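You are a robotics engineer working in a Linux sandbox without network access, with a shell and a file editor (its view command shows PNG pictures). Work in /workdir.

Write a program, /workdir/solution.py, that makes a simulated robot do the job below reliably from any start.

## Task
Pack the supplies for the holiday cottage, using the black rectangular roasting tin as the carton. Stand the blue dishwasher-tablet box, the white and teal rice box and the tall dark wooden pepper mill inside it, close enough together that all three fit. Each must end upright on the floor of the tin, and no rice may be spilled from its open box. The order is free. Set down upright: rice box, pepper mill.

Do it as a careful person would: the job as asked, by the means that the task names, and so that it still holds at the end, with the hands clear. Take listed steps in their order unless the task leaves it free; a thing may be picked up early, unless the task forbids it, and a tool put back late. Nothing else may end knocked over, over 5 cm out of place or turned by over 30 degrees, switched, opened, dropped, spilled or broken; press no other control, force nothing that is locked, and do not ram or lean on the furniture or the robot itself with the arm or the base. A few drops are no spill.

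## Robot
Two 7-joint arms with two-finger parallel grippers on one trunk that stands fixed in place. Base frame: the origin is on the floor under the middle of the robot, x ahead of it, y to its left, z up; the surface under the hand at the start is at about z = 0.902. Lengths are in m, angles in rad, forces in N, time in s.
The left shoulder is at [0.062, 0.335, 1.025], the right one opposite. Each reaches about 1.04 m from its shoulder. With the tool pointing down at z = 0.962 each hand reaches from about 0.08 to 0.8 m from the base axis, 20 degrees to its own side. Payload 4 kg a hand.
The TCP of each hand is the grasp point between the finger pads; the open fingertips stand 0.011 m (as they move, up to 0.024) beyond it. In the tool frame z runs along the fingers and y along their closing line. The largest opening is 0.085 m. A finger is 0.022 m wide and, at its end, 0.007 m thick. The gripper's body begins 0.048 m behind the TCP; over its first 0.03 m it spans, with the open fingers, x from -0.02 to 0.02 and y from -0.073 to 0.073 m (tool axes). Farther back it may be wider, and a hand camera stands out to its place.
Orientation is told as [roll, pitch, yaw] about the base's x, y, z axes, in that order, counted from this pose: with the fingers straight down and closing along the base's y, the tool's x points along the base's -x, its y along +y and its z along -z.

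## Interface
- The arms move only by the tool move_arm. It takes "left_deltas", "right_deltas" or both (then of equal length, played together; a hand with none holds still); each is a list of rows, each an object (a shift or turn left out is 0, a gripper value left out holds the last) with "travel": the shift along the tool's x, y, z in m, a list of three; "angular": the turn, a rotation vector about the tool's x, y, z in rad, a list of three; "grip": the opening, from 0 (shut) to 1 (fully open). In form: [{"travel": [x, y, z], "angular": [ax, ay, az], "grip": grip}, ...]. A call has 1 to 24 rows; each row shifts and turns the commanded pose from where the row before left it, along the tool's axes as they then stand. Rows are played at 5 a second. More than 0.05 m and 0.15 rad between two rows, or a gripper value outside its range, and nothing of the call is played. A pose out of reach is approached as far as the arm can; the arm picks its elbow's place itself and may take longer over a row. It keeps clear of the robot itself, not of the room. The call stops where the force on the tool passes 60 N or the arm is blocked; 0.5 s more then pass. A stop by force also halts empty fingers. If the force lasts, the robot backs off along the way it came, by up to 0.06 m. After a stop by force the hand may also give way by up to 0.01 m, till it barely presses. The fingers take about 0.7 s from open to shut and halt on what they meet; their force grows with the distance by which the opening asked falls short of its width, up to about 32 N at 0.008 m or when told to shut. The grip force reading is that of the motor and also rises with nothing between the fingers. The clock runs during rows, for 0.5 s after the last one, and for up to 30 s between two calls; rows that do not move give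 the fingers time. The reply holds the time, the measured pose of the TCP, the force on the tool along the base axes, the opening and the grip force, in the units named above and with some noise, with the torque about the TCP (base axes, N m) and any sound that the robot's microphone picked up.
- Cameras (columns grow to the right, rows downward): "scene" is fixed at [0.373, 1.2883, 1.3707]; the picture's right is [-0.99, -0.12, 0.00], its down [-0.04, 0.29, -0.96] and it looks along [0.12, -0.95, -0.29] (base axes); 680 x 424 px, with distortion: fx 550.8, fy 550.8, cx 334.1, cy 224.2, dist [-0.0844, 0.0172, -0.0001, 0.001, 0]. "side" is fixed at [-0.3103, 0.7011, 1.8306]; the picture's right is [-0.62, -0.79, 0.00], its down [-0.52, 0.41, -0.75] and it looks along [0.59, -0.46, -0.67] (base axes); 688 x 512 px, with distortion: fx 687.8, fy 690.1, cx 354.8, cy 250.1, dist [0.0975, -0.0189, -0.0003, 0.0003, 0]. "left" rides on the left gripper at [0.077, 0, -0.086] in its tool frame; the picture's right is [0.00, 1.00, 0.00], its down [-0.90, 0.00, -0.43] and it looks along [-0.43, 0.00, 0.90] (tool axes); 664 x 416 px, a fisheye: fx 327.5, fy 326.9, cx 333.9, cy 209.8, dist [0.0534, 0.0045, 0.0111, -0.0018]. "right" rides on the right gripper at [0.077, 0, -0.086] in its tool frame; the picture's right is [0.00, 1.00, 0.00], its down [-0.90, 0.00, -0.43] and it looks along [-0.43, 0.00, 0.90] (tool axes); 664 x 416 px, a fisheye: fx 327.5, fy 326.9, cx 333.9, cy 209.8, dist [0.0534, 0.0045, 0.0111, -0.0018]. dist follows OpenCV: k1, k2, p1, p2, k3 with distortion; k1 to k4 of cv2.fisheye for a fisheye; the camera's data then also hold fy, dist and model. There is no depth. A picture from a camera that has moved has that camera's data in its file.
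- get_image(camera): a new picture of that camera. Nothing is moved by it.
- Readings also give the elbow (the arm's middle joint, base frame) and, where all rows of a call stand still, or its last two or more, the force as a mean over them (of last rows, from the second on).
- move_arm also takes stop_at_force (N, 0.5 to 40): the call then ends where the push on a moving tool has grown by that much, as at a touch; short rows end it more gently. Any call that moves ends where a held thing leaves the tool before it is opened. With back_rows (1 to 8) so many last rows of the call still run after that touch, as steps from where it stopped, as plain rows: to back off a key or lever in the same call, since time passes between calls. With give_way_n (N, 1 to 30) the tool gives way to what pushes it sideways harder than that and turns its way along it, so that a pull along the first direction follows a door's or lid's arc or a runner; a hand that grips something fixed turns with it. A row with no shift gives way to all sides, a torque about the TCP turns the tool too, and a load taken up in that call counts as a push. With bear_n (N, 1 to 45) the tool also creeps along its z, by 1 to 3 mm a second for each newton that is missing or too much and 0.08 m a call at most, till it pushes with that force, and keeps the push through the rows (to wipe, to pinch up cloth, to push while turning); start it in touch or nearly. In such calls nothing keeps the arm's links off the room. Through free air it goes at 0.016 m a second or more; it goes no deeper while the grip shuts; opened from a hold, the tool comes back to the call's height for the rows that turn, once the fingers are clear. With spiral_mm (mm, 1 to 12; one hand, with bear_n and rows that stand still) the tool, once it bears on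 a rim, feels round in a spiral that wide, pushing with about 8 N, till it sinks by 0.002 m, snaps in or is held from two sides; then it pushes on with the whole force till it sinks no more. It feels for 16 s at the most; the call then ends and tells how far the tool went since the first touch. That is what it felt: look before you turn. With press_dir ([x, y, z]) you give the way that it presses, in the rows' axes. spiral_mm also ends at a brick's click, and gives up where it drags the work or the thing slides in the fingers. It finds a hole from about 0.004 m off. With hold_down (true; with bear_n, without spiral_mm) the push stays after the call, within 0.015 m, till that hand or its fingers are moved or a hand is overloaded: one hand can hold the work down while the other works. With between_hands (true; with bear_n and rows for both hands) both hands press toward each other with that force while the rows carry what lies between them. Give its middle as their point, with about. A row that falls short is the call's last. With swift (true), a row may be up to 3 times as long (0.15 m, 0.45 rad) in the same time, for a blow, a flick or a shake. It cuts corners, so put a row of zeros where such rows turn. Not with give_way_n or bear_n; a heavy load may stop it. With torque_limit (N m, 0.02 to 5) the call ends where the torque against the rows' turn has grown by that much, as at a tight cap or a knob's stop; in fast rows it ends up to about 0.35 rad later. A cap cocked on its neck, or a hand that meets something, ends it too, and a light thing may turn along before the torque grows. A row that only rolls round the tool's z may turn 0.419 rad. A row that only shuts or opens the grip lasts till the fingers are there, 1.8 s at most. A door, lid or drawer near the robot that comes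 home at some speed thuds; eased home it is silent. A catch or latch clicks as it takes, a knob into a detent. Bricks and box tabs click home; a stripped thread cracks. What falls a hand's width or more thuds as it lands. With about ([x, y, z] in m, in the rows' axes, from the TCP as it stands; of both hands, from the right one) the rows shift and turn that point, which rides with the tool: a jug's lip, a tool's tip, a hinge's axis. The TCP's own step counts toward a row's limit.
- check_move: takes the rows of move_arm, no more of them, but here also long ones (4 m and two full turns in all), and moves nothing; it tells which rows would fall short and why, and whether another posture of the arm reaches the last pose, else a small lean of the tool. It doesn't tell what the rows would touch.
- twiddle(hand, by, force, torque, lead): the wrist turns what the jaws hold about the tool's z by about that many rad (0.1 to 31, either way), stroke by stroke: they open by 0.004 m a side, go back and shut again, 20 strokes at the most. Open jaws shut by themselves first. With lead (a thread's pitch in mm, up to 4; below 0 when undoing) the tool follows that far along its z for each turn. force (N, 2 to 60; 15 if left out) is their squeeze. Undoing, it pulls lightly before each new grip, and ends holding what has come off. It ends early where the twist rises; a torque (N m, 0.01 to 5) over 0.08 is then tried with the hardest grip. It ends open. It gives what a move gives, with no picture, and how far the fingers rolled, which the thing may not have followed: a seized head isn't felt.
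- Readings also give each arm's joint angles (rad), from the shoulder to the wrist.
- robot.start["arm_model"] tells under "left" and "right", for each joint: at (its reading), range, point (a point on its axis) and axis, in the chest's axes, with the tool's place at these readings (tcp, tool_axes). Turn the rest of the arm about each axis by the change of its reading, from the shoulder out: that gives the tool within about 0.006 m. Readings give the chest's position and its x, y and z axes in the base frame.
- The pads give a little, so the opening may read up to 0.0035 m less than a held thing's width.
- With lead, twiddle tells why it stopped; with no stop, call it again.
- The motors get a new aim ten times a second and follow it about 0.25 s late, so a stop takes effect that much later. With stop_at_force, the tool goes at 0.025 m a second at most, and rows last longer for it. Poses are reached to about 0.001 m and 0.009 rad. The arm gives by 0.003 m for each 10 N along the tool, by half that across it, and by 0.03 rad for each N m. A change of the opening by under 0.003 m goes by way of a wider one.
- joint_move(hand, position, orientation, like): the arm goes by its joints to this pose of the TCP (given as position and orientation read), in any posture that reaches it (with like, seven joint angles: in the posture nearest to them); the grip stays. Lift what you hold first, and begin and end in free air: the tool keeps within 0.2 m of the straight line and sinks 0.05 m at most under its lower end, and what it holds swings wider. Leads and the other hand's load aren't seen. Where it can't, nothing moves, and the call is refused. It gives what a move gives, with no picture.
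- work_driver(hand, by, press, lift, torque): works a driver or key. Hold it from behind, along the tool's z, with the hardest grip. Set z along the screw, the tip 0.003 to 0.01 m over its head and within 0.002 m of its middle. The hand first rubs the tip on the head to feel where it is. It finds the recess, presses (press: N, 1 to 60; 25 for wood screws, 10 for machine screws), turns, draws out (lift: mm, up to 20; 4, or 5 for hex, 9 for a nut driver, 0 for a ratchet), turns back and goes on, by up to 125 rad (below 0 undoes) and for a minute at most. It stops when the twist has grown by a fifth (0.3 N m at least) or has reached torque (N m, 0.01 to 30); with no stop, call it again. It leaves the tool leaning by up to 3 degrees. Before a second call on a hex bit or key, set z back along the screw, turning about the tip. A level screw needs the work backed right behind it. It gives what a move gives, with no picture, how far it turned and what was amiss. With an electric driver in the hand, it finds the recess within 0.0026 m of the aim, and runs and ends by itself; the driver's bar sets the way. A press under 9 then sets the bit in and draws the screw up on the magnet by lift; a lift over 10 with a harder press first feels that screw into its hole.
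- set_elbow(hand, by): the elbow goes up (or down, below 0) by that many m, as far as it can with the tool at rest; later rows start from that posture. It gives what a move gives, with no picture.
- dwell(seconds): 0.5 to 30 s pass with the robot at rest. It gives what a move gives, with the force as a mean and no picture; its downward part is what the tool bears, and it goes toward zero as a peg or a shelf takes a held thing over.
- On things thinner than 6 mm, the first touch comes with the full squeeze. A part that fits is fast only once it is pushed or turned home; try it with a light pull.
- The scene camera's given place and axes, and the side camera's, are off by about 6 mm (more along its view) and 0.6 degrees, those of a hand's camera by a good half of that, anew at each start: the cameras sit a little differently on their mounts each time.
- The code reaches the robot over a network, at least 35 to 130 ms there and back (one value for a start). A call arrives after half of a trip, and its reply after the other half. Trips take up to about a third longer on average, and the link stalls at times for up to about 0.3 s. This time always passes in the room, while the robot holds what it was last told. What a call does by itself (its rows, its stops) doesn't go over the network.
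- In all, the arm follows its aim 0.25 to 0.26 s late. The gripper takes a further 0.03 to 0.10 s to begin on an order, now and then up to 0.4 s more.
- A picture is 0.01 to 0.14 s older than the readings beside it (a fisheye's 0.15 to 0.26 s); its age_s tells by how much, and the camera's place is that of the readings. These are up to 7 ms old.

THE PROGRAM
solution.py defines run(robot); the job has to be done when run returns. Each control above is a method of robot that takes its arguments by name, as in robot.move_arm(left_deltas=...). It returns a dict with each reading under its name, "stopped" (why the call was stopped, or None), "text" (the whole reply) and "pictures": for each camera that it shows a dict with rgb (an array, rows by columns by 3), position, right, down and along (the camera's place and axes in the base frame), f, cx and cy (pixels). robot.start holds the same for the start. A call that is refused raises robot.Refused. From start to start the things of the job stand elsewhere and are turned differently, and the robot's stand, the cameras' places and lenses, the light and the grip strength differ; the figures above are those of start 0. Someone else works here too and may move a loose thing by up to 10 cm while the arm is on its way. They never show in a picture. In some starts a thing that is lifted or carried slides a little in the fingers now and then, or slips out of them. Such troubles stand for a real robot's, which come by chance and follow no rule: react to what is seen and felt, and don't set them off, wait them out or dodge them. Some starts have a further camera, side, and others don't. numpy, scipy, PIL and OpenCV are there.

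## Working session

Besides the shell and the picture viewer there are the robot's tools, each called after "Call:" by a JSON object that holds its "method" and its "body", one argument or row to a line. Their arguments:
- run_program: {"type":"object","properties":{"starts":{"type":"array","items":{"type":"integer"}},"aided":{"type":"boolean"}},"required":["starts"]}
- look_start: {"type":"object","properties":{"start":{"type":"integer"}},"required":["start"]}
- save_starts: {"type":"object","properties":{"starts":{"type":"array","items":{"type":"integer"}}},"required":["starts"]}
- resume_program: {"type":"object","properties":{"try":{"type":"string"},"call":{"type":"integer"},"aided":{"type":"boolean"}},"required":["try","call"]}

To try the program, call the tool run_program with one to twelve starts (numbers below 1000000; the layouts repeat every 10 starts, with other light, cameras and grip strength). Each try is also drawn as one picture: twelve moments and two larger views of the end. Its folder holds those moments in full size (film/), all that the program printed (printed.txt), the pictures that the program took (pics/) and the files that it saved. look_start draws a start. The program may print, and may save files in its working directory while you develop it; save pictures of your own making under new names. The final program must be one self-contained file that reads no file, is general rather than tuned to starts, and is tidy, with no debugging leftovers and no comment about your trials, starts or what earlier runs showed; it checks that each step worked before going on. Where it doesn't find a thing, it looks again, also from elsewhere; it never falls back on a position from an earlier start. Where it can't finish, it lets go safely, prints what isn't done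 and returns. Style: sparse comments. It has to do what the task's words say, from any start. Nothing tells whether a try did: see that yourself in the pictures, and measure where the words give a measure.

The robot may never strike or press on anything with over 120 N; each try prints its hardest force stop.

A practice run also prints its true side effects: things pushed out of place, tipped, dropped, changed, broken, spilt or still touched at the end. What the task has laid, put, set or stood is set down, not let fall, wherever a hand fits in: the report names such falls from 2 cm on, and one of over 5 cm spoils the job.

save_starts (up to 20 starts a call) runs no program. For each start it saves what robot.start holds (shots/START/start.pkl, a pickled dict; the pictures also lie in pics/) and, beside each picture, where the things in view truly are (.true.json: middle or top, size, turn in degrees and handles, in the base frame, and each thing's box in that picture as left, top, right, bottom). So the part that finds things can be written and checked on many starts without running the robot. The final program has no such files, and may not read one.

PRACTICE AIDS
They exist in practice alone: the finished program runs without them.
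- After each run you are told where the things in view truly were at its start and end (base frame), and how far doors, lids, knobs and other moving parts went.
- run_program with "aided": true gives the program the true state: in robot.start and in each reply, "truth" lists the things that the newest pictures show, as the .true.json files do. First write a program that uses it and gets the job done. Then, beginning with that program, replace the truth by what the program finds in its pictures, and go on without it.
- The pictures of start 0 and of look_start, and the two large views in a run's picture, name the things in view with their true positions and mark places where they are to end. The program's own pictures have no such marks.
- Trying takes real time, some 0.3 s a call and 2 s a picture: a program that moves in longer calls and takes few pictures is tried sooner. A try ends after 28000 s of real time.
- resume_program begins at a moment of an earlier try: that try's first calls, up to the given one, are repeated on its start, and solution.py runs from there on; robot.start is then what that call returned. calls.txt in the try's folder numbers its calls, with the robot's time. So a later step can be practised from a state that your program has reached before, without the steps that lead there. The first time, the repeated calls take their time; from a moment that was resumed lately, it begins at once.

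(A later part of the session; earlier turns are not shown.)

```bash
cd /workdir; ls -la; wc -l main.py devtail.py; sed -n 1,420p main.py
```

```text
total 224
drwxr-xr-x  8 agent agent  4096 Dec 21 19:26 .
drwxr-xr-x 22 root  root   4096 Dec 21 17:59 ..
drwx------  3 agent agent  4096 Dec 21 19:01 .config
-rw-r--r--  1 agent agent  9305 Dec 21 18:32 aided.py
-rw-r--r--  1 agent agent  1823 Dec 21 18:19 base.py
-rw-r--r--  1 agent agent  1455 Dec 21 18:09 cam.py
-rw-r--r--  1 agent agent  2365 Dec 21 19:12 dbg.py
-rw-r--r--  1 agent agent  4098 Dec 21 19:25 devtail.py
-rw-r--r--  1 agent agent 40278 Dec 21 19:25 main.py
-rw-r--r--  1 agent agent  3724 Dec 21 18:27 motion.py
-rw-r--r--  1 agent agent  1384 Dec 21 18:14 pack.py
drwxr-xr-x  2 agent agent  4096 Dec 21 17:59 pics
drwxr-xr-x 14 agent agent  4096 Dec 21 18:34 runs
-rw-r--r--  1 agent agent   608 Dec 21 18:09 sheet.py
drwxr-xr-x 22 agent agent  4096 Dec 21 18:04 shots
-rw-r--r--  1 agent agent 13029 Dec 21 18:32 solution.py
drwxr-xr-x  3 agent agent  4096 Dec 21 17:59 start0
-rw-r--r--  1 agent agent   284 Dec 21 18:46 t1.py
-rw-r--r--  1 agent agent   453 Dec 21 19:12 t10.py
-rw-r--r--  1 agent agent   650 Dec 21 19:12 t11.py
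-rw-r--r--  1 agent agent  1492 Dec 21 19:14 t12.py
-rw-r--r--  1 agent agent   441 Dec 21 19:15 t13.py
-rw-r--r--  1 agent agent  1266 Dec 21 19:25 t14.py
-rw-r--r--  1 agent agent   195 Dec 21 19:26 t15.py
-rw-r--r--  1 agent agent   634 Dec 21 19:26 t16.py
-rw-r--r--  1 agent agent  1051 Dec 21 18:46 t2.py
-rw-r--r--  1 agent agent  1083 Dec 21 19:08 t3.py
-rw-r--r--  1 agent agent   304 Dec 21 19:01 t4.py
-rw-r--r--  1 agent agent   310 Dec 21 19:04 t5.py
-rw-r--r--  1 agent agent  1069 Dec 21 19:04 t6.py
-rw-r--r--  1 agent agent   863 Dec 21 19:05 t7.py
-rw-r--r--  1 agent agent   547 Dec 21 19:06 t8.py
-rw-r--r--  1 agent agent  1120 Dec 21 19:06 t9.py
-rw-r--r--  1 agent agent   651 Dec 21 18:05 tools_list.py
drwxr-xr-x  2 agent agent  4096 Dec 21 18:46 v
-rw-r--r--  1 agent agent  4997 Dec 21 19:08 vis_core.py
-rw-r--r--  1 agent agent  9203 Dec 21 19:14 vis_find.py
  832 main.py
   68 devtail.py
  900 total
"""Stands the tablet box, the rice box and the pepper mill in the roasting tin.

The right arm brings each box to the front ledge of the sink; the left arm does the packing.
A spot is [x, y, z, yaw, pitch, roll]. A thing's spot is the middle of its top. A hand's spot is its TCP,
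with x toward its camera and z back along the fingers. A grasp is a hand's spot in the frame of a thing.
"""
import copy
import itertools

import cv2
import numpy as np
from scipy.optimize import least_squares
from scipy.spatial.transform import Rotation as Rot

JAWS = 0.085
TRAVEL_Z = 1.25
CAMERA, CAMERA_TILT = np.array([0.077, 0, 0.086]), 0.445
TOOL_AXES, HOME_AXES = np.diag([1.0, -1, -1]), np.diag([-1.0, 1, -1])
STANDING = (0.02, 0.02, 0.003, 0.2, 1e-4, 1e-4)
GOOD_FIT = 0.8


class Stuck(Exception):
    pass


# Geometry

def unit(angle):
    return np.array([np.cos(angle), np.sin(angle)])


def wrap(angle, around=0.0, period=2 * np.pi):
    return (angle - around + period / 2) % period - period / 2 + around


def spot_of(x=0.0, y=0.0, z=0.0, yaw=0.0, pitch=0.0, roll=0.0):
    return np.array([x, y, z, yaw, pitch, roll], float)


def turn_of(spot):
    return Rot.from_euler('ZYX', spot[3:]).as_matrix()


def placed(spot, points):
    return spot[:3] + points @ turn_of(spot).T


def compose(frame, spot):
    return np.r_[placed(frame, spot[:3]), Rot.from_matrix(turn_of(frame) @ turn_of(spot)).as_euler('ZYX')]


def inverse(spot):
    return np.r_[-spot[:3] @ turn_of(spot), Rot.from_matrix(turn_of(spot).T).as_euler('ZYX')]


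def relative(frame, spot):
    return compose(inverse(frame), spot)


def raised(spot, by):
    return spot + spot_of(z=by)


def at_height(spot, z):
    return raised(spot, z - spot[2])


def levelled(spot):
    return spot_of(*spot[:4])


def apart(a, b):
    return np.linalg.norm(a[:2] - b[:2])


def rounded(length, width, corner):
    """Points on the four sides of a rounded rectangle, and their outward normals."""
    points, out = np.zeros((2, 4, 15, 3))
    for k in range(4):
        far, straight = np.roll([length / 2 - corner, width / 2 - corner], k)
        along = np.linspace(-1, 1, 15) * (straight + 0.6 * corner)
        flat = np.clip(along, -straight, straight)
        out[k, :, :2] = unit(k * np.pi / 2 + (along - flat) / corner).T
        points[k, :, :2] = far * unit(k * np.pi / 2) + np.outer(flat, unit((k + 1) * np.pi / 2))
    return points + corner * out, out


def finger_parts(opening):
    """Corners, in the hand's frame, of convex pieces that cover the fingers."""
    y = opening / 2
    tip = 0.0306 - np.sqrt(0.0572 ** 2 - (y - 0.005) ** 2)
    pad = [(y, tip), (y + 0.008, tip), (y + 0.016, tip + 0.032), (y + 0.016, tip + 0.046), (y, tip + 0.046)]
    link = [(y + 0.001, tip + 0.04), (y + 0.032, tip + 0.044), (y + 0.036, tip + 0.058), (y + 0.036, 0.09),
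            (0.005, 0.09), (0.005, 0.075)]
    return [np.array([(x, side * b, c) for x in (-half, half) for b, c in shape])
            for side in (-1, 1) for shape, half in ((pad, 0.0115), (link, 0.02))]


PALM = np.array(list(itertools.product((0, 0.034), (-0.04, 0, 0.04), (0.063, 0.075))))


# Pictures

class View:
    """A hand-camera picture. All views of a hand share one mount: the camera's error in place and turn."""

    def __init__(self, picture, mount, hand):
        self.mount, self.hand = mount, hand
        self.given = np.array(picture['position']), np.array([picture[k] for k in ('right', 'down', 'along')])
        self.focal, self.centre = np.array([picture['f'], picture['fy']]), np.array([picture['cx'], picture['cy']])
        self.lens = [*picture['dist'][::-1], 1]
        self.colour = cv2.GaussianBlur(picture['rgb'].astype(np.float32), (0, 0), 0.7)
        self.colour /= max(np.percentile(self.colour, 92, axis=(0, 1)).mean(), 1)
        self.free = np.pad(np.ones(np.subtract(self.colour.shape[:2], 8), np.float32), 4)

    def without(self, solids):
        """The same view, less whatever these convex solids hide."""
        view, hidden = copy.copy(self), np.zeros(self.free.shape, np.uint8)
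        for corners in solids:
            cv2.fillConvexPoly(hidden, cv2.convexHull(self.project(corners).astype(np.int32)), 1)
        view.free = self.free * (1 - cv2.dilate(hidden, np.ones((9, 9), np.uint8)))
        return view

    def frame(self, mount=None):
        mount = self.mount if mount is None else mount
        place, rows = self.given
        return place + mount[:3] @ rows, Rot.from_rotvec(mount[3:]).as_matrix() @ rows

    def project(self, points):
        place, rows = self.frame()
        q = (points - place) @ rows.T
        radius = np.maximum(np.hypot(q[..., 0], q[..., 1]), 1e-9)
        angle = np.minimum(np.arctan2(radius, q[..., 2]), 1.4)
        return self.centre + self.focal * q[..., :2] * (angle * np.polyval(self.lens, angle ** 2) / radius)[..., None]

    def rays(self, pixels):
        q = (pixels - self.centre) / self.focal
        angle = bent = np.linalg.norm(q, axis=-1, keepdims=True) + 1e-9
        for _ in range(12):
            angle = bent / np.polyval(self.lens, angle ** 2)
        return np.concatenate([q / bent * np.sin(angle), np.cos(angle)], -1)

    def colours(self, pixels):
        """Colours at these pixels, the channel first."""
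        return np.moveaxis(sample(self.colour, pixels), -1, 0).copy()


def sample(image, pixels):
    flat = pixels.reshape(-1, 2).astype(np.float32)
    padded = np.pad(flat, ((0, -len(flat) % 256), (0, 0))).reshape(-1, 256, 2)
    values = cv2.remap(image, padded, None, cv2.INTER_LINEAR, borderValue=0)
    return values.reshape(-1, *image.shape[2:])[:len(flat)].reshape(pixels.shape[:-1] + image.shape[2:])


def share(views, points, test):
    """The mean of a colour test over the views and over the points' last axis, as far as they are in view."""
    pixels = [view.project(points) for view in views]
    seen = np.array([sample(view.free, at) for view, at in zip(views, pixels)])
    passed = seen * [test(view.colours(at)) for view, at in zip(views, pixels)]
    return passed.sum((0, -1)) / (seen.sum((0, -1)) + 0.1)


def ramp(value, zero, one):
    return np.clip((value - zero) / (one - zero), 0, 1)


def dull(colour):
    warmth = colour[0] - colour[2]
    return ramp(warmth, 0.26, 0.17) * ramp(warmth, -0.2, -0.12) * ramp(colour.mean(0), 0.95, 0.75)


def dark(colour):
    return ramp(colour.max(0), 0.65, 0.45)


def wooden(colour):
    return ramp((colour[0] - colour[2]) / (colour[0] + colour[2] + 0.01), 0.09, 0.17)


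def white(colour):
    return (1 - wooden(colour)) * ramp(colour.min(0), 0.4, 0.6)


def contrast(change, tint):
    """The strength of a change of colour; one toward the given tint counts most."""
    return np.maximum(np.tensordot(np.float32(tint), change, 1), 0.35 * abs(change).max(0))


def level_grid(spot, reach, cell):
    ticks = np.arange(-reach, reach, cell)
    x, y = np.meshgrid(spot[0] + ticks, spot[1] + ticks, indexing='ij')
    return np.dstack([x, y, np.full_like(x, spot[2])])


def peaks(score):
    score = score.astype(np.float32)
    tops = np.argwhere((score == cv2.dilate(score, np.ones((7, 7), np.uint8))) & (score > 0))
    return [tuple(i) for i in tops[np.argsort(-score[tuple(tops.T)])[:3]]]


def calibrate(views):
    """Sets the views' mount so that the rays to matching features meet. False if too few match."""
    sift, features, pairs = cv2.SIFT_create(contrastThreshold=0.012), [], []
    for view in views:
        grey = np.uint8(np.clip(230 * view.colour.mean(-1) ** 0.7, 0, 255))
        points, codes = sift.detectAndCompute(grey, view.free.astype(np.uint8))
        if len(points) > 10:
            features.append((view, view.rays(np.array([p.pt for p in points])), codes))
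    for (a, rays_a, codes_a), (b, rays_b, codes_b) in itertools.combinations(features, 2):
        found = [(m.queryIdx, m.trainIdx) for m, n in cv2.BFMatcher().knnMatch(codes_a, codes_b, k=2)
                 if m.distance < 0.75 * n.distance]
        if found and np.linalg.norm(a.given[0] - b.given[0]) > 0.03:
            i, j = np.array(found).T
            pairs.append((a, b, rays_a[i], rays_b[j]))
    if not pairs:
        return False

    def misses(mount):
        out = []
        for a, b, u, v in pairs:
            (place_a, rows_a), (place_b, rows_b) = a.frame(mount), b.frame(mount)
            u, v, base = u @ rows_a, v @ rows_b, place_b - place_a
            nu, nv = np.cross(u, base), np.cross(v, base)
            out.append((nu * v).sum(1) / np.sqrt((nu ** 2 + nv ** 2).sum(1)) * a.focal[0])
        return np.concatenate(out)

    mount, spread = np.zeros(6), np.repeat([0.003, 0.006], 3)
    for limit in (8, 3, 1.5, 1):
        near = abs(misses(mount)) < limit
        mount = least_squares(lambda m: np.r_[misses(m)[near] * 3 / limit, 0.7 * m / spread], mount,
                              loss='soft_l1', x_scale=spread).x
    if near.sum() < 100:
        return False
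    views[0].mount[:] = mount
    return True


# Things

class Solid:
    def __init__(self, name, length, width, height, corner):
        self.name, self.length, self.width, self.height, self.corner = name, length, width, height, corner
        self.footprint = rounded(length, width, corner)[0].reshape(-1, 3)
        self.hull = np.vstack([self.footprint, self.footprint - [0, 0, height]])

    def distance(self, spot, points):
        """Level distances from the footprint; below 0 inside it."""
        local = abs((points - spot[:3]) @ turn_of(spot))[..., :2]
        beyond = local - [self.length / 2 - self.corner, self.width / 2 - self.corner]
        return np.linalg.norm(np.maximum(beyond, 0), axis=-1) + np.minimum(beyond.max(-1), 0) - self.corner


class Vessel(Solid):
    """An open box or tin, known by the size of its dull opening."""
    loose = (0.01, 0.003, 0.01, 0.02, 0.05, 0.01)

    def __init__(self, name, size, opening, tint):
        super().__init__(name, *size)
        self.tint = tint
        self.rim, self.out = rounded(*opening)
        self.inner = self.rim - 0.005 * self.out

    def outline(self, spot, view):
        """Points of each side, points 1 mm along from them, and points 1 mm to the bright side."""
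        return placed(spot, self.rim + 0.001 * np.stack([0 * self.out, np.cross([0, 0, 1], self.out), self.out]))

    def likeness(self, views, spot):
        return share(views, placed(spot, self.inner.reshape(-1, 3)), dull)

    def guesses(self, views, near, reach, cell=0.0025):
        grid, angles = level_grid(near, reach + self.length / 2, cell), np.radians(np.arange(0, 360, 5))
        edge, inside, total = np.full((72, *grid.shape[:2]), 0.05, np.float32), 0.15, 0.2
        for view in views:
            pixels = view.project(grid)
            flat = np.array([cv2.GaussianBlur(channel, (0, 0), 0.8) for channel in view.colours(pixels)])
            seen = cv2.erode(sample(view.free, pixels), np.ones((5, 5), np.uint8))
            dx, dy = np.gradient(np.log(flat + 0.04), axis=(1, 2))
            for layer, (c, s) in zip(edge, np.float32(unit(angles).T)):
                rise = contrast(c * dx + s * dy, self.tint) - contrast(abs(c * dy - s * dx), self.tint)
                layer += seen * ramp(rise, 0, 0.2)
            inside, total = inside + seen * dull(flat), total + seen
        edge, inside = edge / total, inside / total

        def mean(image, yaw, points):
            steps = np.round(placed(spot_of(yaw=yaw), points)[:, :2] / cell).astype(int)
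            return sum(np.roll(image, -step, (0, 1)) for step in steps) / len(steps)

        scores = np.ones((36, *grid.shape[:2]), np.float32)
        for i, k in itertools.product(range(36), range(4)):
            scores[i] *= 0.15 + mean(edge[(i + 18 * k) % 72], angles[i], self.rim[k, 1::2])
            scores[i] *= 0.1 + mean(inside, angles[i], self.inner[k, 1::4])
        within = np.linalg.norm(grid - near[:3], axis=-1) < reach
        return [spot_of(*grid[i, j], wrap(angles[scores[:, i, j].argmax()], near[3], np.pi))
                for i, j in peaks(scores.max(0) * within)]


class Mill(Solid):
    """Known by the bright knob on its tall dark body."""
    loose, tint = (0.01, 0.003, 0.01, 1e-4, 1e-4, 1e-4), (1, 0, 0)
    crown = np.array([[*(0.013 * unit(a)), -0.012] for a in np.arange(8) * np.pi / 4])
    body = np.vstack([crown, [[0, 0, z] for z in np.linspace(-0.06, -0.16, 6)]])

    def outline(self, spot, view):
        ray = spot[:3] - view.frame()[0]
        ray /= np.linalg.norm(ray)
        across = np.cross(ray + 0.2 * turn_of(view.hand)[:, 0], [0, 0, 1])
        across /= np.linalg.norm(across)

        def arc(depth, radius, half_height, facing, bright):
            up = facing * np.cross(across, ray) * np.hypot(ray[2], half_height / radius * np.hypot(*ray[:2]))
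            c, s = unit(np.linspace(-1.4, 1.4, 15))[..., None]
            out, along = c * up + s * across, c * across - s * up
            return raised(spot, -depth)[:3] + radius * out + 0.001 * np.stack([0 * out, along, bright * out])

        knob = [arc(0, 0.0052, 0.0024, facing, -1) for facing in (1, -1)]
        return np.stack([*knob, arc(0.017, 0.022, 0.0135, 1, 1)], 1)

    def likeness(self, views, spot):
        knob = share(views, placed(spot, self.crown * [0.2, 0.2, 0]), lambda colour: ramp(colour.min(0), 0.25, 0.45))
        return min(share(views, placed(spot, self.body), dark), knob + 0.3)

    def guesses(self, views, near, reach):
        grid, score, total = level_grid(near, reach, 0.0025), -2.3, 0.5
        for view in views:
            pixels = view.project(grid)
            knob = cv2.blur(np.clip(view.colours(pixels).min(0) - 0.3, 0, 0.4), (3, 3))
            body = np.mean([dark(view.colours(view.project(grid + point))) for point in self.body], 0)
            seen = sample(view.free, pixels)
            score, total = score + seen * np.log(0.01 + knob * body ** 2), total + seen
        return [spot_of(*grid[i], near[3]) for i in peaks(np.exp(score / total))]


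TABLETS = Vessel('tablet box', (0.15, 0.07, 0.177, 0.002), (0.1397, 0.0552, 0.008), (0, 0, 1))
RICE = Vessel('rice box', (0.115, 0.047, 0.172, 0.002), (0.1042, 0.0344, 0.007), (0, 0, 1))
MILL = Mill('pepper mill', 0.054, 0.054, 0.2185, 0.027)
TIN = Vessel('roasting tin', (0.294, 0.2, 0.067, 0.036), (0.2945, 0.1985, 0.036), (2, 0, -2))
TIN_FLOOR, TIN_DEPTH = Solid('floor', 0.246, 0.15, 0, 0.015), 0.063
SLOTS = {RICE: (-0.09, 0.002, -np.pi / 2), TABLETS: (0.029, -0.031, 0), MILL: (0.06, 0.041, -1.45)}
# The width between the pads, and by how much less they are asked to close: the cartons crush easily.
GRIPS = {RICE: (0.047, 0.0045), TABLETS: (0.07, 0.005), MILL: (0.044, 0.009)}


def edges(view, thing, spot, reach):
    """Where the picture has the thing's outline, within reach of where the spot puts it."""
    at, ahead, outside = view.project(thing.outline(spot, view))
    tangent = (ahead - at) / np.linalg.norm(ahead - at + 1e-9, axis=-1, keepdims=True)
    normal = tangent[..., ::-1] * [1, -1]
    scale = ((outside - at) * normal).sum(-1, keepdims=True)
    normal, ticks = normal * np.sign(scale), np.linspace(-1, 1, 41)
    steps = ticks * np.clip(abs(scale) * reach / 0.001, 2.5, 40)
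    line = at[..., None, :] + steps[..., None] * normal[..., None, :]
    before, after = (np.mean([view.colours(line + (k * normal + t * tangent)[..., None, :]) for t in (-2, 0, 2)], 0)
                     for k in (-1.2, 1.2))
    rise = contrast(after - before, thing.tint) * (sample(view.free, line) > 0.99)
    pick = np.argmax(rise * (1 - 0.6 * ticks ** 2), -1)[..., None]
    strength = np.take_along_axis(rise / ((after + before).mean(0) / 2 + 0.1), pick, -1)[..., 0]
    seen = sample(view.free, at) > 0.99
    weight = ramp(strength, 0, 0.15) * seen * (abs(ticks[pick[..., 0]]) < 1)
    return at + np.take_along_axis(steps, pick, -1) * normal, normal / np.maximum(1, abs(scale) / 2), weight, seen


def fit(views, thing, guess, spread=STANDING):
    """Fits the outline to the pictures. Gives a score from 0 to 1 (0 if too little is in view) and the spot."""
    spot, spread = guess.copy(), np.array(spread)
    for reach in (0.008, 0.005, 0.003, 0.002):
        at, normal, weight, seen = map(np.array, zip(*[edges(view, thing, spot, reach) for view in views]))

        def misses(s):
            return ((np.array([view.project(thing.outline(s, view)[0]) for view in views]) - at) * normal).sum(-1)

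        slopes = np.array([(misses(spot + 1e-5 * d) - misses(spot)).ravel() / 1e-5 for d in np.eye(6)])
        for _ in range(5):
            miss = misses(spot).ravel()
            pull = slopes * 0.2 * weight.ravel() / (1 + (miss / (500 * reach)) ** 2)
            spot -= np.linalg.solve(pull @ slopes.T + np.diag(spread ** -2), pull @ miss + (spot - guess) / spread ** 2)
    count = seen.sum((0, 2))
    sides = (weight * (abs(misses(spot)) < 2)).sum((0, 2))[count >= 4] / count[count >= 4]
    if len(sides) < 3:
        return 0.0, spot
    return (0.75 * sides.mean() + 0.25 * sides.min()) * min(1, thing.likeness(views, spot) / 0.8), spot


def best_fit(views, thing, guesses, spread=STANDING):
    return max((fit(views, thing, guess, spread) for guess in guesses), key=lambda f: f[0], default=(0.0, None))


def find_ledge(views, z):
    """The middle of the sink's white ledge, where it borders the wooden counter ahead of the robot."""
    edge = [spot_of(x, -0.02, z, yaw) for x in np.arange(0.2, 0.56, 0.002) for yaw in np.linspace(-0.2, 0.2, 21)]

    def strip(depths, test):
        points = np.array(list(itertools.product(depths, np.linspace(-0.24, 0.16, 9), [0])))
        return share(views, np.array([placed(spot, points) for spot in edge]), test)

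    score = strip((-0.002, -0.006, -0.012), wooden) * strip((0.002, 0.006, 0.03, 0.055), white)
    return compose(edge[score.argmax()], spot_of(0.034)) if score.max() > 0.4 else None


# Arms

class Arm:
    def __init__(self, robot, side):
        self.robot, self.side, self.mount = robot, side, np.zeros(6)
        self.sign = 1 if side == 'left' else -1
        self.shoulder = np.add(robot.start['chest position'], robot.start['arm_model'][side]['point'][1])
        self.rest = spot_of(0.45, 0.33 * self.sign, TRAVEL_Z, 0, -0.45)
        self.read(robot.start)

    def read(self, reply):
        turn = Rot.from_euler('xyz', reply[self.side + '_orientation']).as_matrix() @ HOME_AXES @ TOOL_AXES
        self.spot = self.unwound(np.r_[reply[self.side + '_position'], Rot.from_matrix(turn).as_euler('ZYX')])
        self.opening, self.squeeze = reply[self.side + '_opening'], reply[self.side + '_grasp_force']
        return not reply.get('stopped')

    def bearing(self, spot):
        return np.arctan2(spot[1] - self.shoulder[1], spot[0] - self.shoulder[0])

    def unwound(self, spot):
        return np.r_[spot[:3], wrap(spot[3], self.bearing(spot)), spot[4:]]
```

```bash
cd /workdir; sed -n 420,1000p main.py
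```

```text
        return np.r_[spot[:3], wrap(spot[3], self.bearing(spot)), spot[4:]]

    def margin(self, spot):
        """Above 0 where the arm's length and its wrist allow the spot; 1 is ample."""
        back = turn_of(spot)[:, 2]
        wrist = spot[:3] + 0.31 * back - self.shoulder
        span = np.linalg.norm(wrist)
        way = wrist / span
        up = [0, 0, 1] - way[2] * way
        slant = np.arccos(np.clip((0.3143 ** 2 + span ** 2 - 0.4208 ** 2) / (2 * 0.3143 * span), -1, 1))
        bend = np.arccos(np.clip((up / np.linalg.norm(up) * np.sin(slant) - way * np.cos(slant)) @ back, -1, 1))
        twist = abs(self.unwound(spot)[3] - np.arctan2(way[1], way[0]))
        return min((0.733 - span) / 0.02, (span - 0.25) / 0.02, (2.04 - bend) / 0.1, (2.9 - twist) / 0.2)

    def reachable(self, spot):
        """The spot, with the fingers tipped away from the shoulder as far as the reach needs."""
        c, s = unit(self.bearing(spot) - spot[3])
        options = [spot + tip * spot_of(pitch=-c, roll=s) for tip in np.arange(0, 0.9, 0.02)]
        return max(options, key=lambda option: min(self.margin(option), 0.3))

    def viewpoint(self, target, swing=0.0, back=0.0):
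        """A spot at travelling height from which the camera faces the target."""
        heading, options = self.bearing(target) + swing, []
        for lean in np.arange(CAMERA_TILT + back, 1.2, 0.05):
            ahead, _, above = placed(spot_of(pitch=-lean), CAMERA)
            ahead += (TRAVEL_Z + above - target[2]) * np.tan(lean - CAMERA_TILT + 0.03)
            options.append(spot_of(*(target[:2] - ahead * unit(heading)), TRAVEL_Z, heading, -lean))
        return max(options, key=lambda option: min(self.margin(option), 0.6))

    def play(self, rows, **limits):
        return all(self.read(self.robot.move_arm(**{self.side + '_deltas': rows[i:i + 24]}, **limits))
                   for i in range(0, len(rows), 24))

    def go(self, *path, step=0.04, turn=0.13, opening=None, touch=None):
        """Moves through the spots in straight lines. False if the arm was stopped."""
        rows, start = [], self.spot
        for end in map(self.unwound, path):
            change = end - start
            count = int(np.ceil(max(np.linalg.norm(change[:3]) / step, np.linalg.norm(change[3:]) / turn, 1)))
            spots = [start + change * t for t in np.r_[0, (np.arange(count) + 0.5) / count, 1]]
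            for a, b in zip(spots, spots[1:]):
                axes = turn_of(a) @ TOOL_AXES
                rows.append({'travel': ((b - a)[:3] @ axes).tolist(),
                             'angular': Rot.from_matrix(axes.T @ turn_of(b) @ TOOL_AXES).as_rotvec().tolist()})
            start = end
        rows += [{'travel': [0, 0, 0]} for _ in range(3)]
        if opening is not None:
            rows[0]['grip'] = min(opening / JAWS, 1)
        return self.play(rows, **({'stop_at_force': touch} if touch else {}))

    def grip(self, opening):
        self.play([{'grip': min(opening / JAWS, 1)}, {'travel': [0, 0, 0]}, {'travel': [0, 0, 0]}])

    def travel(self, spot):
        """Goes up, then over everything to above the spot."""
        if self.spot[2] < TRAVEL_Z - 0.01:
            self.go(self.reachable(at_height(self.spot, TRAVEL_Z)))
        self.go(self.reachable(at_height(spot, max(spot[2], TRAVEL_Z))), opening=JAWS)

    def unfold(self):
        """Takes up the elbow-high posture, with the camera outward, that margin() assumes."""
        self.go(at_height(self.spot, max(self.spot[2], 1.2)))
        angles = Rot.from_matrix(turn_of(self.rest) @ TOOL_AXES @ HOME_AXES).as_euler('xyz')
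        try:
            self.read(self.robot.joint_move(hand=self.side, position=self.rest[:3].tolist(),
                                            orientation=angles.tolist(), like=[0, 0.1, 0, 1.15, 0, 1.45, 0]))
        except self.robot.Refused:
            self.travel(self.rest)

    def look(self):
        """Gives a view without the fingers, and one for what is between them."""
        picture = self.robot.get_image(camera=self.side)['pictures'][self.side]
        close = View(picture, self.mount, self.spot).without([placed(self.spot, PALM)])
        return close.without([placed(self.spot, part) for part in finger_parts(self.opening)]), close


def finger_room(hand, opening, box, spot):
    """The least distance between the fingers and a box, whose top flaps lean inward."""
    points = placed(hand, np.vstack([(t * part + (1 - t) * part[:, None]).reshape(-1, 3)
                                     for part in finger_parts(opening) for t in (0.25, 0.5)]))
    above = points[:, 2] - spot[2]
    return np.maximum(box.distance(spot, points) + 0.004 * ramp(above, -0.02, 0), above).min()


# The job

class Job:
    def __init__(self, robot):
        self.left, self.right = Arm(robot, 'left'), Arm(robot, 'right')
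        self.spots, self.ledge, self.blocked = {}, None, []
        self.arm, self.held = self.left, None
        self.grasp = self.first_grasp = self.first_seen = None

    def use(self, arm):
        if arm is not self.arm:
            self.arm.travel(self.arm.rest)
            self.arm = arm

    def survey(self, arm, things, area, tours):
        """Looks around, calibrates the camera and finds the things; takes a further tour if it must."""
        self.use(arm)
        views = []
        for tour in tours:
            for x, y, heading, lean in tour:
                arm.travel(spot_of(x, y, TRAVEL_Z + 0.02, heading, -lean))
                views.append(arm.look()[0])
            calibrated = calibrate(views)
            for thing, rise in itertools.product(things, (0, 0.015, -0.015)):
                if thing not in self.spots:
                    guesses = thing.guesses(views, raised(area, thing.height + rise), 0.35)
                    score, spot = best_fit(views, thing, guesses, (0.02, 0.02, 0.01, 0.2, 1e-4, 1e-4))
                    if score > GOOD_FIT:
                        self.spots[thing] = spot
            if arm is self.right:
                self.ledge = find_ledge(views, area[2] + 0.008)
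            missing = [thing.name for thing in things if thing not in self.spots]
            missing += ["sink's ledge"] * (arm is self.right and self.ledge is None)
            if calibrated and not missing:
                return
        if missing:
            raise Stuck(f"cannot find the {' or the '.join(missing)}")

    def update(self, thing, views, reach=0.0):
        """Finds the thing where it was last, or else within reach of there."""
        last = self.spots[thing]
        if thing is TIN:
            views = [view.without([placed(self.spots[t], t.hull) for t in SLOTS]) for view in views]
        score, spot = fit(views, thing, last)
        if reach and (score < GOOD_FIT or apart(spot, last) > 0.006):
            score, spot = best_fit(views, thing, [spot] + thing.guesses(views, last, reach))
        if score < GOOD_FIT or not reach and apart(spot, last) > 0.008:
            return False
        if thing is TIN and apart(spot, last) > 0.008:
            for inside in self.contents():
                self.spots[inside] = compose(spot, relative(last, self.spots[inside]))
        self.spots[thing] = levelled(spot)
        return True

    def locate(self, *things):
        """Looks at the first thing from above, and from other sides until all are found."""
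        missing, views = list(things), []
        for swing, back in ((0, 0), (0.7, 0.1), (-0.7, 0.1), (0, 0.3), (1.2, 0), (-1.2, 0)):
            self.arm.travel(self.arm.viewpoint(self.spots[missing[0]], swing, back))
            views.append(self.arm.look()[0])
            missing = [t for t in missing if not self.update(t, views[-2:], 0.11 + 0.03 * len(views))]
            if not missing:
                return
        raise Stuck(f'lost sight of the {missing[0].name}')

    def in_tin(self, thing):
        return thing is not self.held and TIN.distance(self.spots[TIN], self.spots[thing][:3]) < 0

    def contents(self):
        return [thing for thing in SLOTS if self.in_tin(thing)]

    def slot(self, thing):
        """The thing's place in the tin, shifted a little to keep clear of the walls and of the other things."""
        tin = self.spots[TIN]
        planned = {t: compose(tin, spot_of(u, v, t.height - TIN_DEPTH, yaw)) for t, (u, v, yaw) in SLOTS.items()}
        others = [(t, self.spots[t] if self.in_tin(t) else planned[t]) for t in SLOTS if t is not thing]

        def merit(spot):
            points = placed(spot, thing.footprint)
            gaps = [-TIN_FLOOR.distance(tin, points).max()] + [t.distance(s, points).min() for t, s in others]
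            return min(*gaps, 0.008) - 0.1 * apart(spot, planned[thing])

        shifts = itertools.product(np.linspace(-0.006, 0.006, 7), repeat=2)
        return max((planned[thing] + spot_of(*shift) for shift in shifts), key=merit)

    def packed(self, thing):
        """Whether its top is where it would be, standing upright on the floor of the tin at its slot."""
        spot, slot = self.spots[thing], self.slot(thing)
        straight = thing is MILL or abs(wrap(spot[3] - slot[3], 0, np.pi)) < 0.08
        return straight and apart(spot, slot) < 0.009 and abs(spot[2] - slot[2]) < 0.008

    def on_ledge(self, box, y, yaw):
        return compose(self.ledge, spot_of(0, y - self.ledge[1], box.height, yaw))

    def partner(self, box):
        return TABLETS if box is RICE else RICE

    def route(self, box):
        """The cost and the spots of a level way to the ledge, and along it, that keeps clear of the other box."""
        start, other, options = self.spots[box], self.partner(box), []
        yaw = wrap(np.pi / 2, wrap(start[3] - self.ledge[3]), np.pi)
        end = self.on_ledge(box, self.ledge[1], yaw)
        for aside, bearing, onward in itertools.product((0.03, 0.08, 0.13), np.radians(range(75, 196, 15)),
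                                                        (0, 0.12, 0.24)):
            clear = at_height(start + spot_of(*(aside * unit(bearing))), end[2])
            front = self.on_ledge(box, min(clear[1] + onward, end[1]), yaw)
            clear[3] = wrap(start[3], front[3])
            path = [np.r_[start[:3], clear[3:]], clear, front, end]
            spots = [a + (b - a) * t for a, b in zip(path, path[1:]) for t in np.linspace(0.125, 1, 8)]
            room = min(other.distance(self.spots[other], placed(s, box.footprint)).min()
                       + max(0, 0.025 - 0.3 * apart(s, start)) for s in spots)
            options.append((40 * max(0, 0.03 - room) + aside + front[1] - start[1], path[1:]))
        return min(options, key=lambda option: option[0])

    def box_grasp(self, arm, box):
        """The cost, the box's spot as the hand faces it, the grasp and the opening of the best grasp from above."""
        other, options = self.partner(box), []
        for flip, lean, depth, along, slack in itertools.product(
                (0, np.pi), (0.2, 0.35, 0.08), (0.032, 0.025, 0.018, 0.012), (0, -0.018, 0.018, -0.035, 0.035),
                (0.015, 0.009)):
            spot, grasp = self.spots[box] + spot_of(yaw=flip), spot_of(along, 0, -depth, 0, -lean)
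            cost = 20 * (0.032 - depth) + 8 * abs(along) + 15 * (0.015 - slack) + 0.5 * abs(lean - 0.2)
            cost += 0.1 * (1 - np.cos(spot[3] - arm.bearing(spot)))
            cost += sum(np.linalg.norm(relative(compose(spot, grasp), hand) * [50, 50, 50, 1, 0, 0]) < 0.5
                        for hand in self.blocked)
            options.append([cost, spot, grasp, box.width + slack])
        goals, best = [self.slot(box)] if arm is self.left else [], None
        for option in sorted(options, key=lambda option: option[0]):
            if best and option[0] > best[0]:
                break
            hands = [compose(spot, option[2]) for spot in [option[1], *goals]]
            room = min(finger_room(hand, opening, other, self.spots[other])
                       for hand in hands for opening in (option[3], box.width))
            option[0] += 150 * max(0, 0.004 - room) + max(0, 0.5 - min(map(arm.margin, hands)))
            best = option if not best or option[0] < best[0] else best
        return best

    def mill_grasp(self):
        """The mill is taken by its head, from the front, with the hand leaning enough to lift it high."""
        misses = sum(apart(hand, self.spots[MILL]) < 0.02 for hand in self.blocked)
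        heading = self.slot(MILL)[3] if self.in_tin(MILL) else self.ledge[3] + (0, 0.4, -0.4)[misses % 3]
        spot = spot_of(*self.spots[MILL][:3], heading)
        grasps = [spot_of(z=-0.045, pitch=-lean) for lean in np.arange(0.6, 1.2, 0.05)]
        return spot, max(grasps, key=lambda g: min(self.left.margin(raised(compose(spot, g), 0.15)), 0.8)), 0.062

    def pick(self, thing, spot, grasp, opening):
        """False if the thing has moved, the way down is blocked or the fingers do not close on it."""
        arm, (width, bite) = self.arm, GRIPS[thing]
        self.spots[thing] = spot
        hover = grasp + (spot_of(-0.03, 0, 0.08) if thing is MILL else spot_of(z=0.035 - grasp[2]))
        arm.travel(compose(spot, hover))
        clear = arm.go(arm.reachable(compose(spot, hover)), step=0.005, opening=opening, touch=5)
        if clear and not self.update(thing, arm.look()[:1]):
            return False
        spot = self.spots[thing]
        hand = arm.reachable(compose(spot, grasp))
        if clear and thing is not MILL:
            arm.go(arm.reachable(raised(hand, 0.024 - grasp[2])), step=0.01)
        if not (clear and arm.go(hand, step=0.004, touch=3)):
            if thing is MILL or arm.spot[2] > spot[2] - 0.015:
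                self.blocked.append(compose(spot, grasp))
                return False
            arm.go(raised(arm.spot, 0.004))
        arm.grip(width - bite)
        if 2 < arm.squeeze < 13:
            arm.grip(width - bite - 0.003)
        self.grasp = self.first_grasp = relative(spot, arm.spot) * [1, 0, 1, 0, 1, 0]
        score, seen = fit(arm.look()[1:], thing, compose(arm.spot, inverse(self.grasp)), thing.loose)
        self.first_seen = relative(seen, arm.spot)
        if arm.squeeze < 5 or abs(arm.opening - width) > 0.005 or score < 0.6 or apart(seen, spot) > 0.01:
            arm.grip(opening)
            return False
        self.held = thing
        return True

    def carry(self, *path):
        """Takes the held thing through the spots and sees how it now sits in the fingers. None if it is gone."""
        arm, thing = self.arm, self.held
        arm.go(*[arm.reachable(compose(spot, self.grasp)) for spot in path], step=0.02, turn=0.11)
        self.spots[thing] = compose(arm.spot, inverse(self.grasp))
        if arm.squeeze < 4:
            self.spots[thing] = at_height(levelled(self.spots[thing]), self.ledge[2] - 0.004 + thing.height)
            self.held = None
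            arm.grip(GRIPS[thing][0] + 0.015)
            return None
        view, close = arm.look()
        guesses = [raised(self.spots[thing], -drop) for drop in (0, 0.008, 0.016, 0.024)]
        score, seen = best_fit([close], thing, guesses, thing.loose)
        if score > 0.6:
            change = relative(seen, arm.spot) - self.first_seen
            self.grasp = self.first_grasp + change * [1, 0, 1, 0, abs(change[4]) > 0.025, 0]
            self.spots[thing] = compose(arm.spot, inverse(self.grasp))
        return view

    def carry_low(self, *legs):
        """Carries just above a surface. Sets the thing down, to be taken afresh, if it slides much."""
        for leg in legs:
            if not self.carry(*[raised(spot, 0.02) for spot in leg]):
                return False
            slide = self.grasp - self.first_grasp
            if np.linalg.norm(slide[:3]) > 0.012 or abs(slide[4]) > 0.08:
                self.let_go()
                return False
        return True

    def lower(self, spot):
        """Lowers the held thing onto the spot until it touches. Tells how far above the spot that was."""
        arm, hand = self.arm, compose(spot, self.grasp)
        if arm.spot[2] < hand[2] + 0.025 or arm.go(arm.reachable(raised(hand, 0.018)), step=0.005, touch=3):
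            arm.go(arm.reachable(raised(hand, -0.025)), step=0.0025, touch=3)
        return arm.spot[2] - hand[2]

    def release(self):
        arm, thing = self.arm, self.held
        self.spots[thing], self.held = levelled(compose(arm.spot, inverse(self.grasp))), None
        arm.grip(GRIPS[thing][0] + 0.011)
        arm.go(arm.reachable(raised(arm.spot, 0.075)), step=0.012)

    def let_go(self):
        """Sets the held thing down where it is."""
        spot = levelled(compose(self.arm.spot, inverse(self.grasp)))
        self.lower(at_height(spot, min(spot[2], self.ledge[2] + self.held.height)))
        self.release()

    def to_ledge(self, box):
        if self.pick(box, *self.box_grasp(self.right, box)[1:]):
            clear, front, end = self.route(box)[1]
            if self.carry_low([at_height(self.spots[box], end[2])], [clear, front], [end]):
                self.lower(end)
                self.release()

    def to_tin(self, thing):
        inside = self.in_tin(thing)
        if not self.pick(thing, *(self.mill_grasp() if thing is MILL else self.box_grasp(self.left, thing)[1:])):
            return
        start = self.spots[thing]
        if not self.carry_low([start]):
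            return
        if inside:
            if self.carry_low([self.slot(thing)]):
                self.let_go()
            return
        if thing is not MILL:
            start = self.on_ledge(thing, min(self.spots[TIN][1] - 0.23, 0.15), -np.pi / 2)
            if not self.carry_low([start]):
                return
        if not self.enter(thing, start) and self.held:
            self.carry(at_height(start, self.spots[thing][2]))
            if self.held:
                self.let_go()

    def enter(self, thing, start):
        """Brings the thing over the rim from its own side, and down into its slot. False if that fails."""
        over = self.spots[TIN][2] + 0.025 + thing.height
        high = start[2] + 0.15 if thing is MILL else over
        if not self.carry(at_height(start, high)):
            return False
        for _ in range(3):
            # The tin is looked at last from where the held thing hides least of it.
            way = spot_of(0.07, 0, 0, 0.9) if thing is MILL else spot_of(y=-0.15 * (thing is TABLETS))
            slot, tin = self.slot(thing), self.spots[TIN]
            view = self.carry(at_height(slot + np.r_[turn_of(tin) @ way[:3], way[3:]], high))
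            if not view:
                return False
            self.update(TIN, [view], 0.12)
            if apart(tin, self.spots[TIN]) > 0.008:
                continue
            slot = self.slot(thing)
            if not self.carry(at_height(slot, high)):
                return False
            if self.lower(slot) < 0.008:
                self.release()
                return True
            if not self.carry(at_height(slot, high)):
                return False
        return False

    def pack(self, thing):
        for _ in range(10):
            far = thing is not MILL and self.spots[thing][1] < self.ledge[1] - 0.1
            self.use(self.right if far else self.left)
            if far:
                self.locate(thing, *[t for t in [self.partner(thing)] if self.spots[t][1] < 0.1])
            else:
                self.locate(TIN, *self.contents())
                if self.packed(thing):
                    return
                if not self.in_tin(thing):
                    self.locate(thing)
            if far == (thing is not MILL and self.spots[thing][1] < self.ledge[1] - 0.1):
                (self.to_ledge if far else self.to_tin)(thing)
                if not self.in_tin(thing):
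                    self.locate(thing)
        raise Stuck(f'could not get the {thing.name} into its place')

    def run(self):
        self.left.unfold()
        self.right.unfold()
        self.survey(self.left, [TIN, MILL], spot_of(0.62, 0.42, 0.902), [
            [(0.45, 0.36, 0, 0.44), (0.5, 0.5, -1, 0.44), (0.5, 0.32, 0.8, 0.5), (0.6, 0.44, 0, 0.9),
             (0.56, 0.33, 0.3, 0.8)],
            [(0.36, 0.5, 0.3, 0.5), (0.6, 0.58, -0.4, 0.8), (0.52, 0.2, 0.5, 0.7)]])
        self.survey(self.right, [RICE, TABLETS], spot_of(0.58, -0.25, self.spots[TIN][2] - TIN.height), [
            [(0.45, -0.22, 0, 0.44), (0.57, -0.33, 0, 0.44), (0.56, -0.2, -1, 0.5), (0.45, -0.33, 0.9, 0.5),
             (0.38, -0.3, 0, 0.9), (0.36, -0.08, 0.3, 0.5)],
            [(0.5, -0.1, -0.5, 0.7), (0.42, -0.4, 0.3, 0.6), (0.6, -0.26, 0.2, 0.7)]])
        # The rice goes in first unless the tablet box is much easier to get at.
        first = min((RICE, TABLETS), key=lambda box: self.box_grasp(self.right, box)[0] + self.route(box)[0]
                    + 0.3 * (box is TABLETS))
        order = [first, self.partner(first), MILL]
        for thing in order:
            self.pack(thing)
        for thing in order:
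            if not self.packed(thing):
                self.pack(thing)


def run(robot):
    job = Job(robot)
    try:
        job.run()
    except (Stuck, robot.Refused) as trouble:
        print(f'Stopped: {trouble}.')
        if job.held:
            job.let_go()
    job.arm.travel(job.arm.rest)
    found = len(job.spots) > len(SLOTS)
    undone = [thing.name for thing in SLOTS if not (found and job.packed(thing))]
    print(f"Not packed: {', '.join(undone)}." if undone else 'All three stand in the tin.')
```

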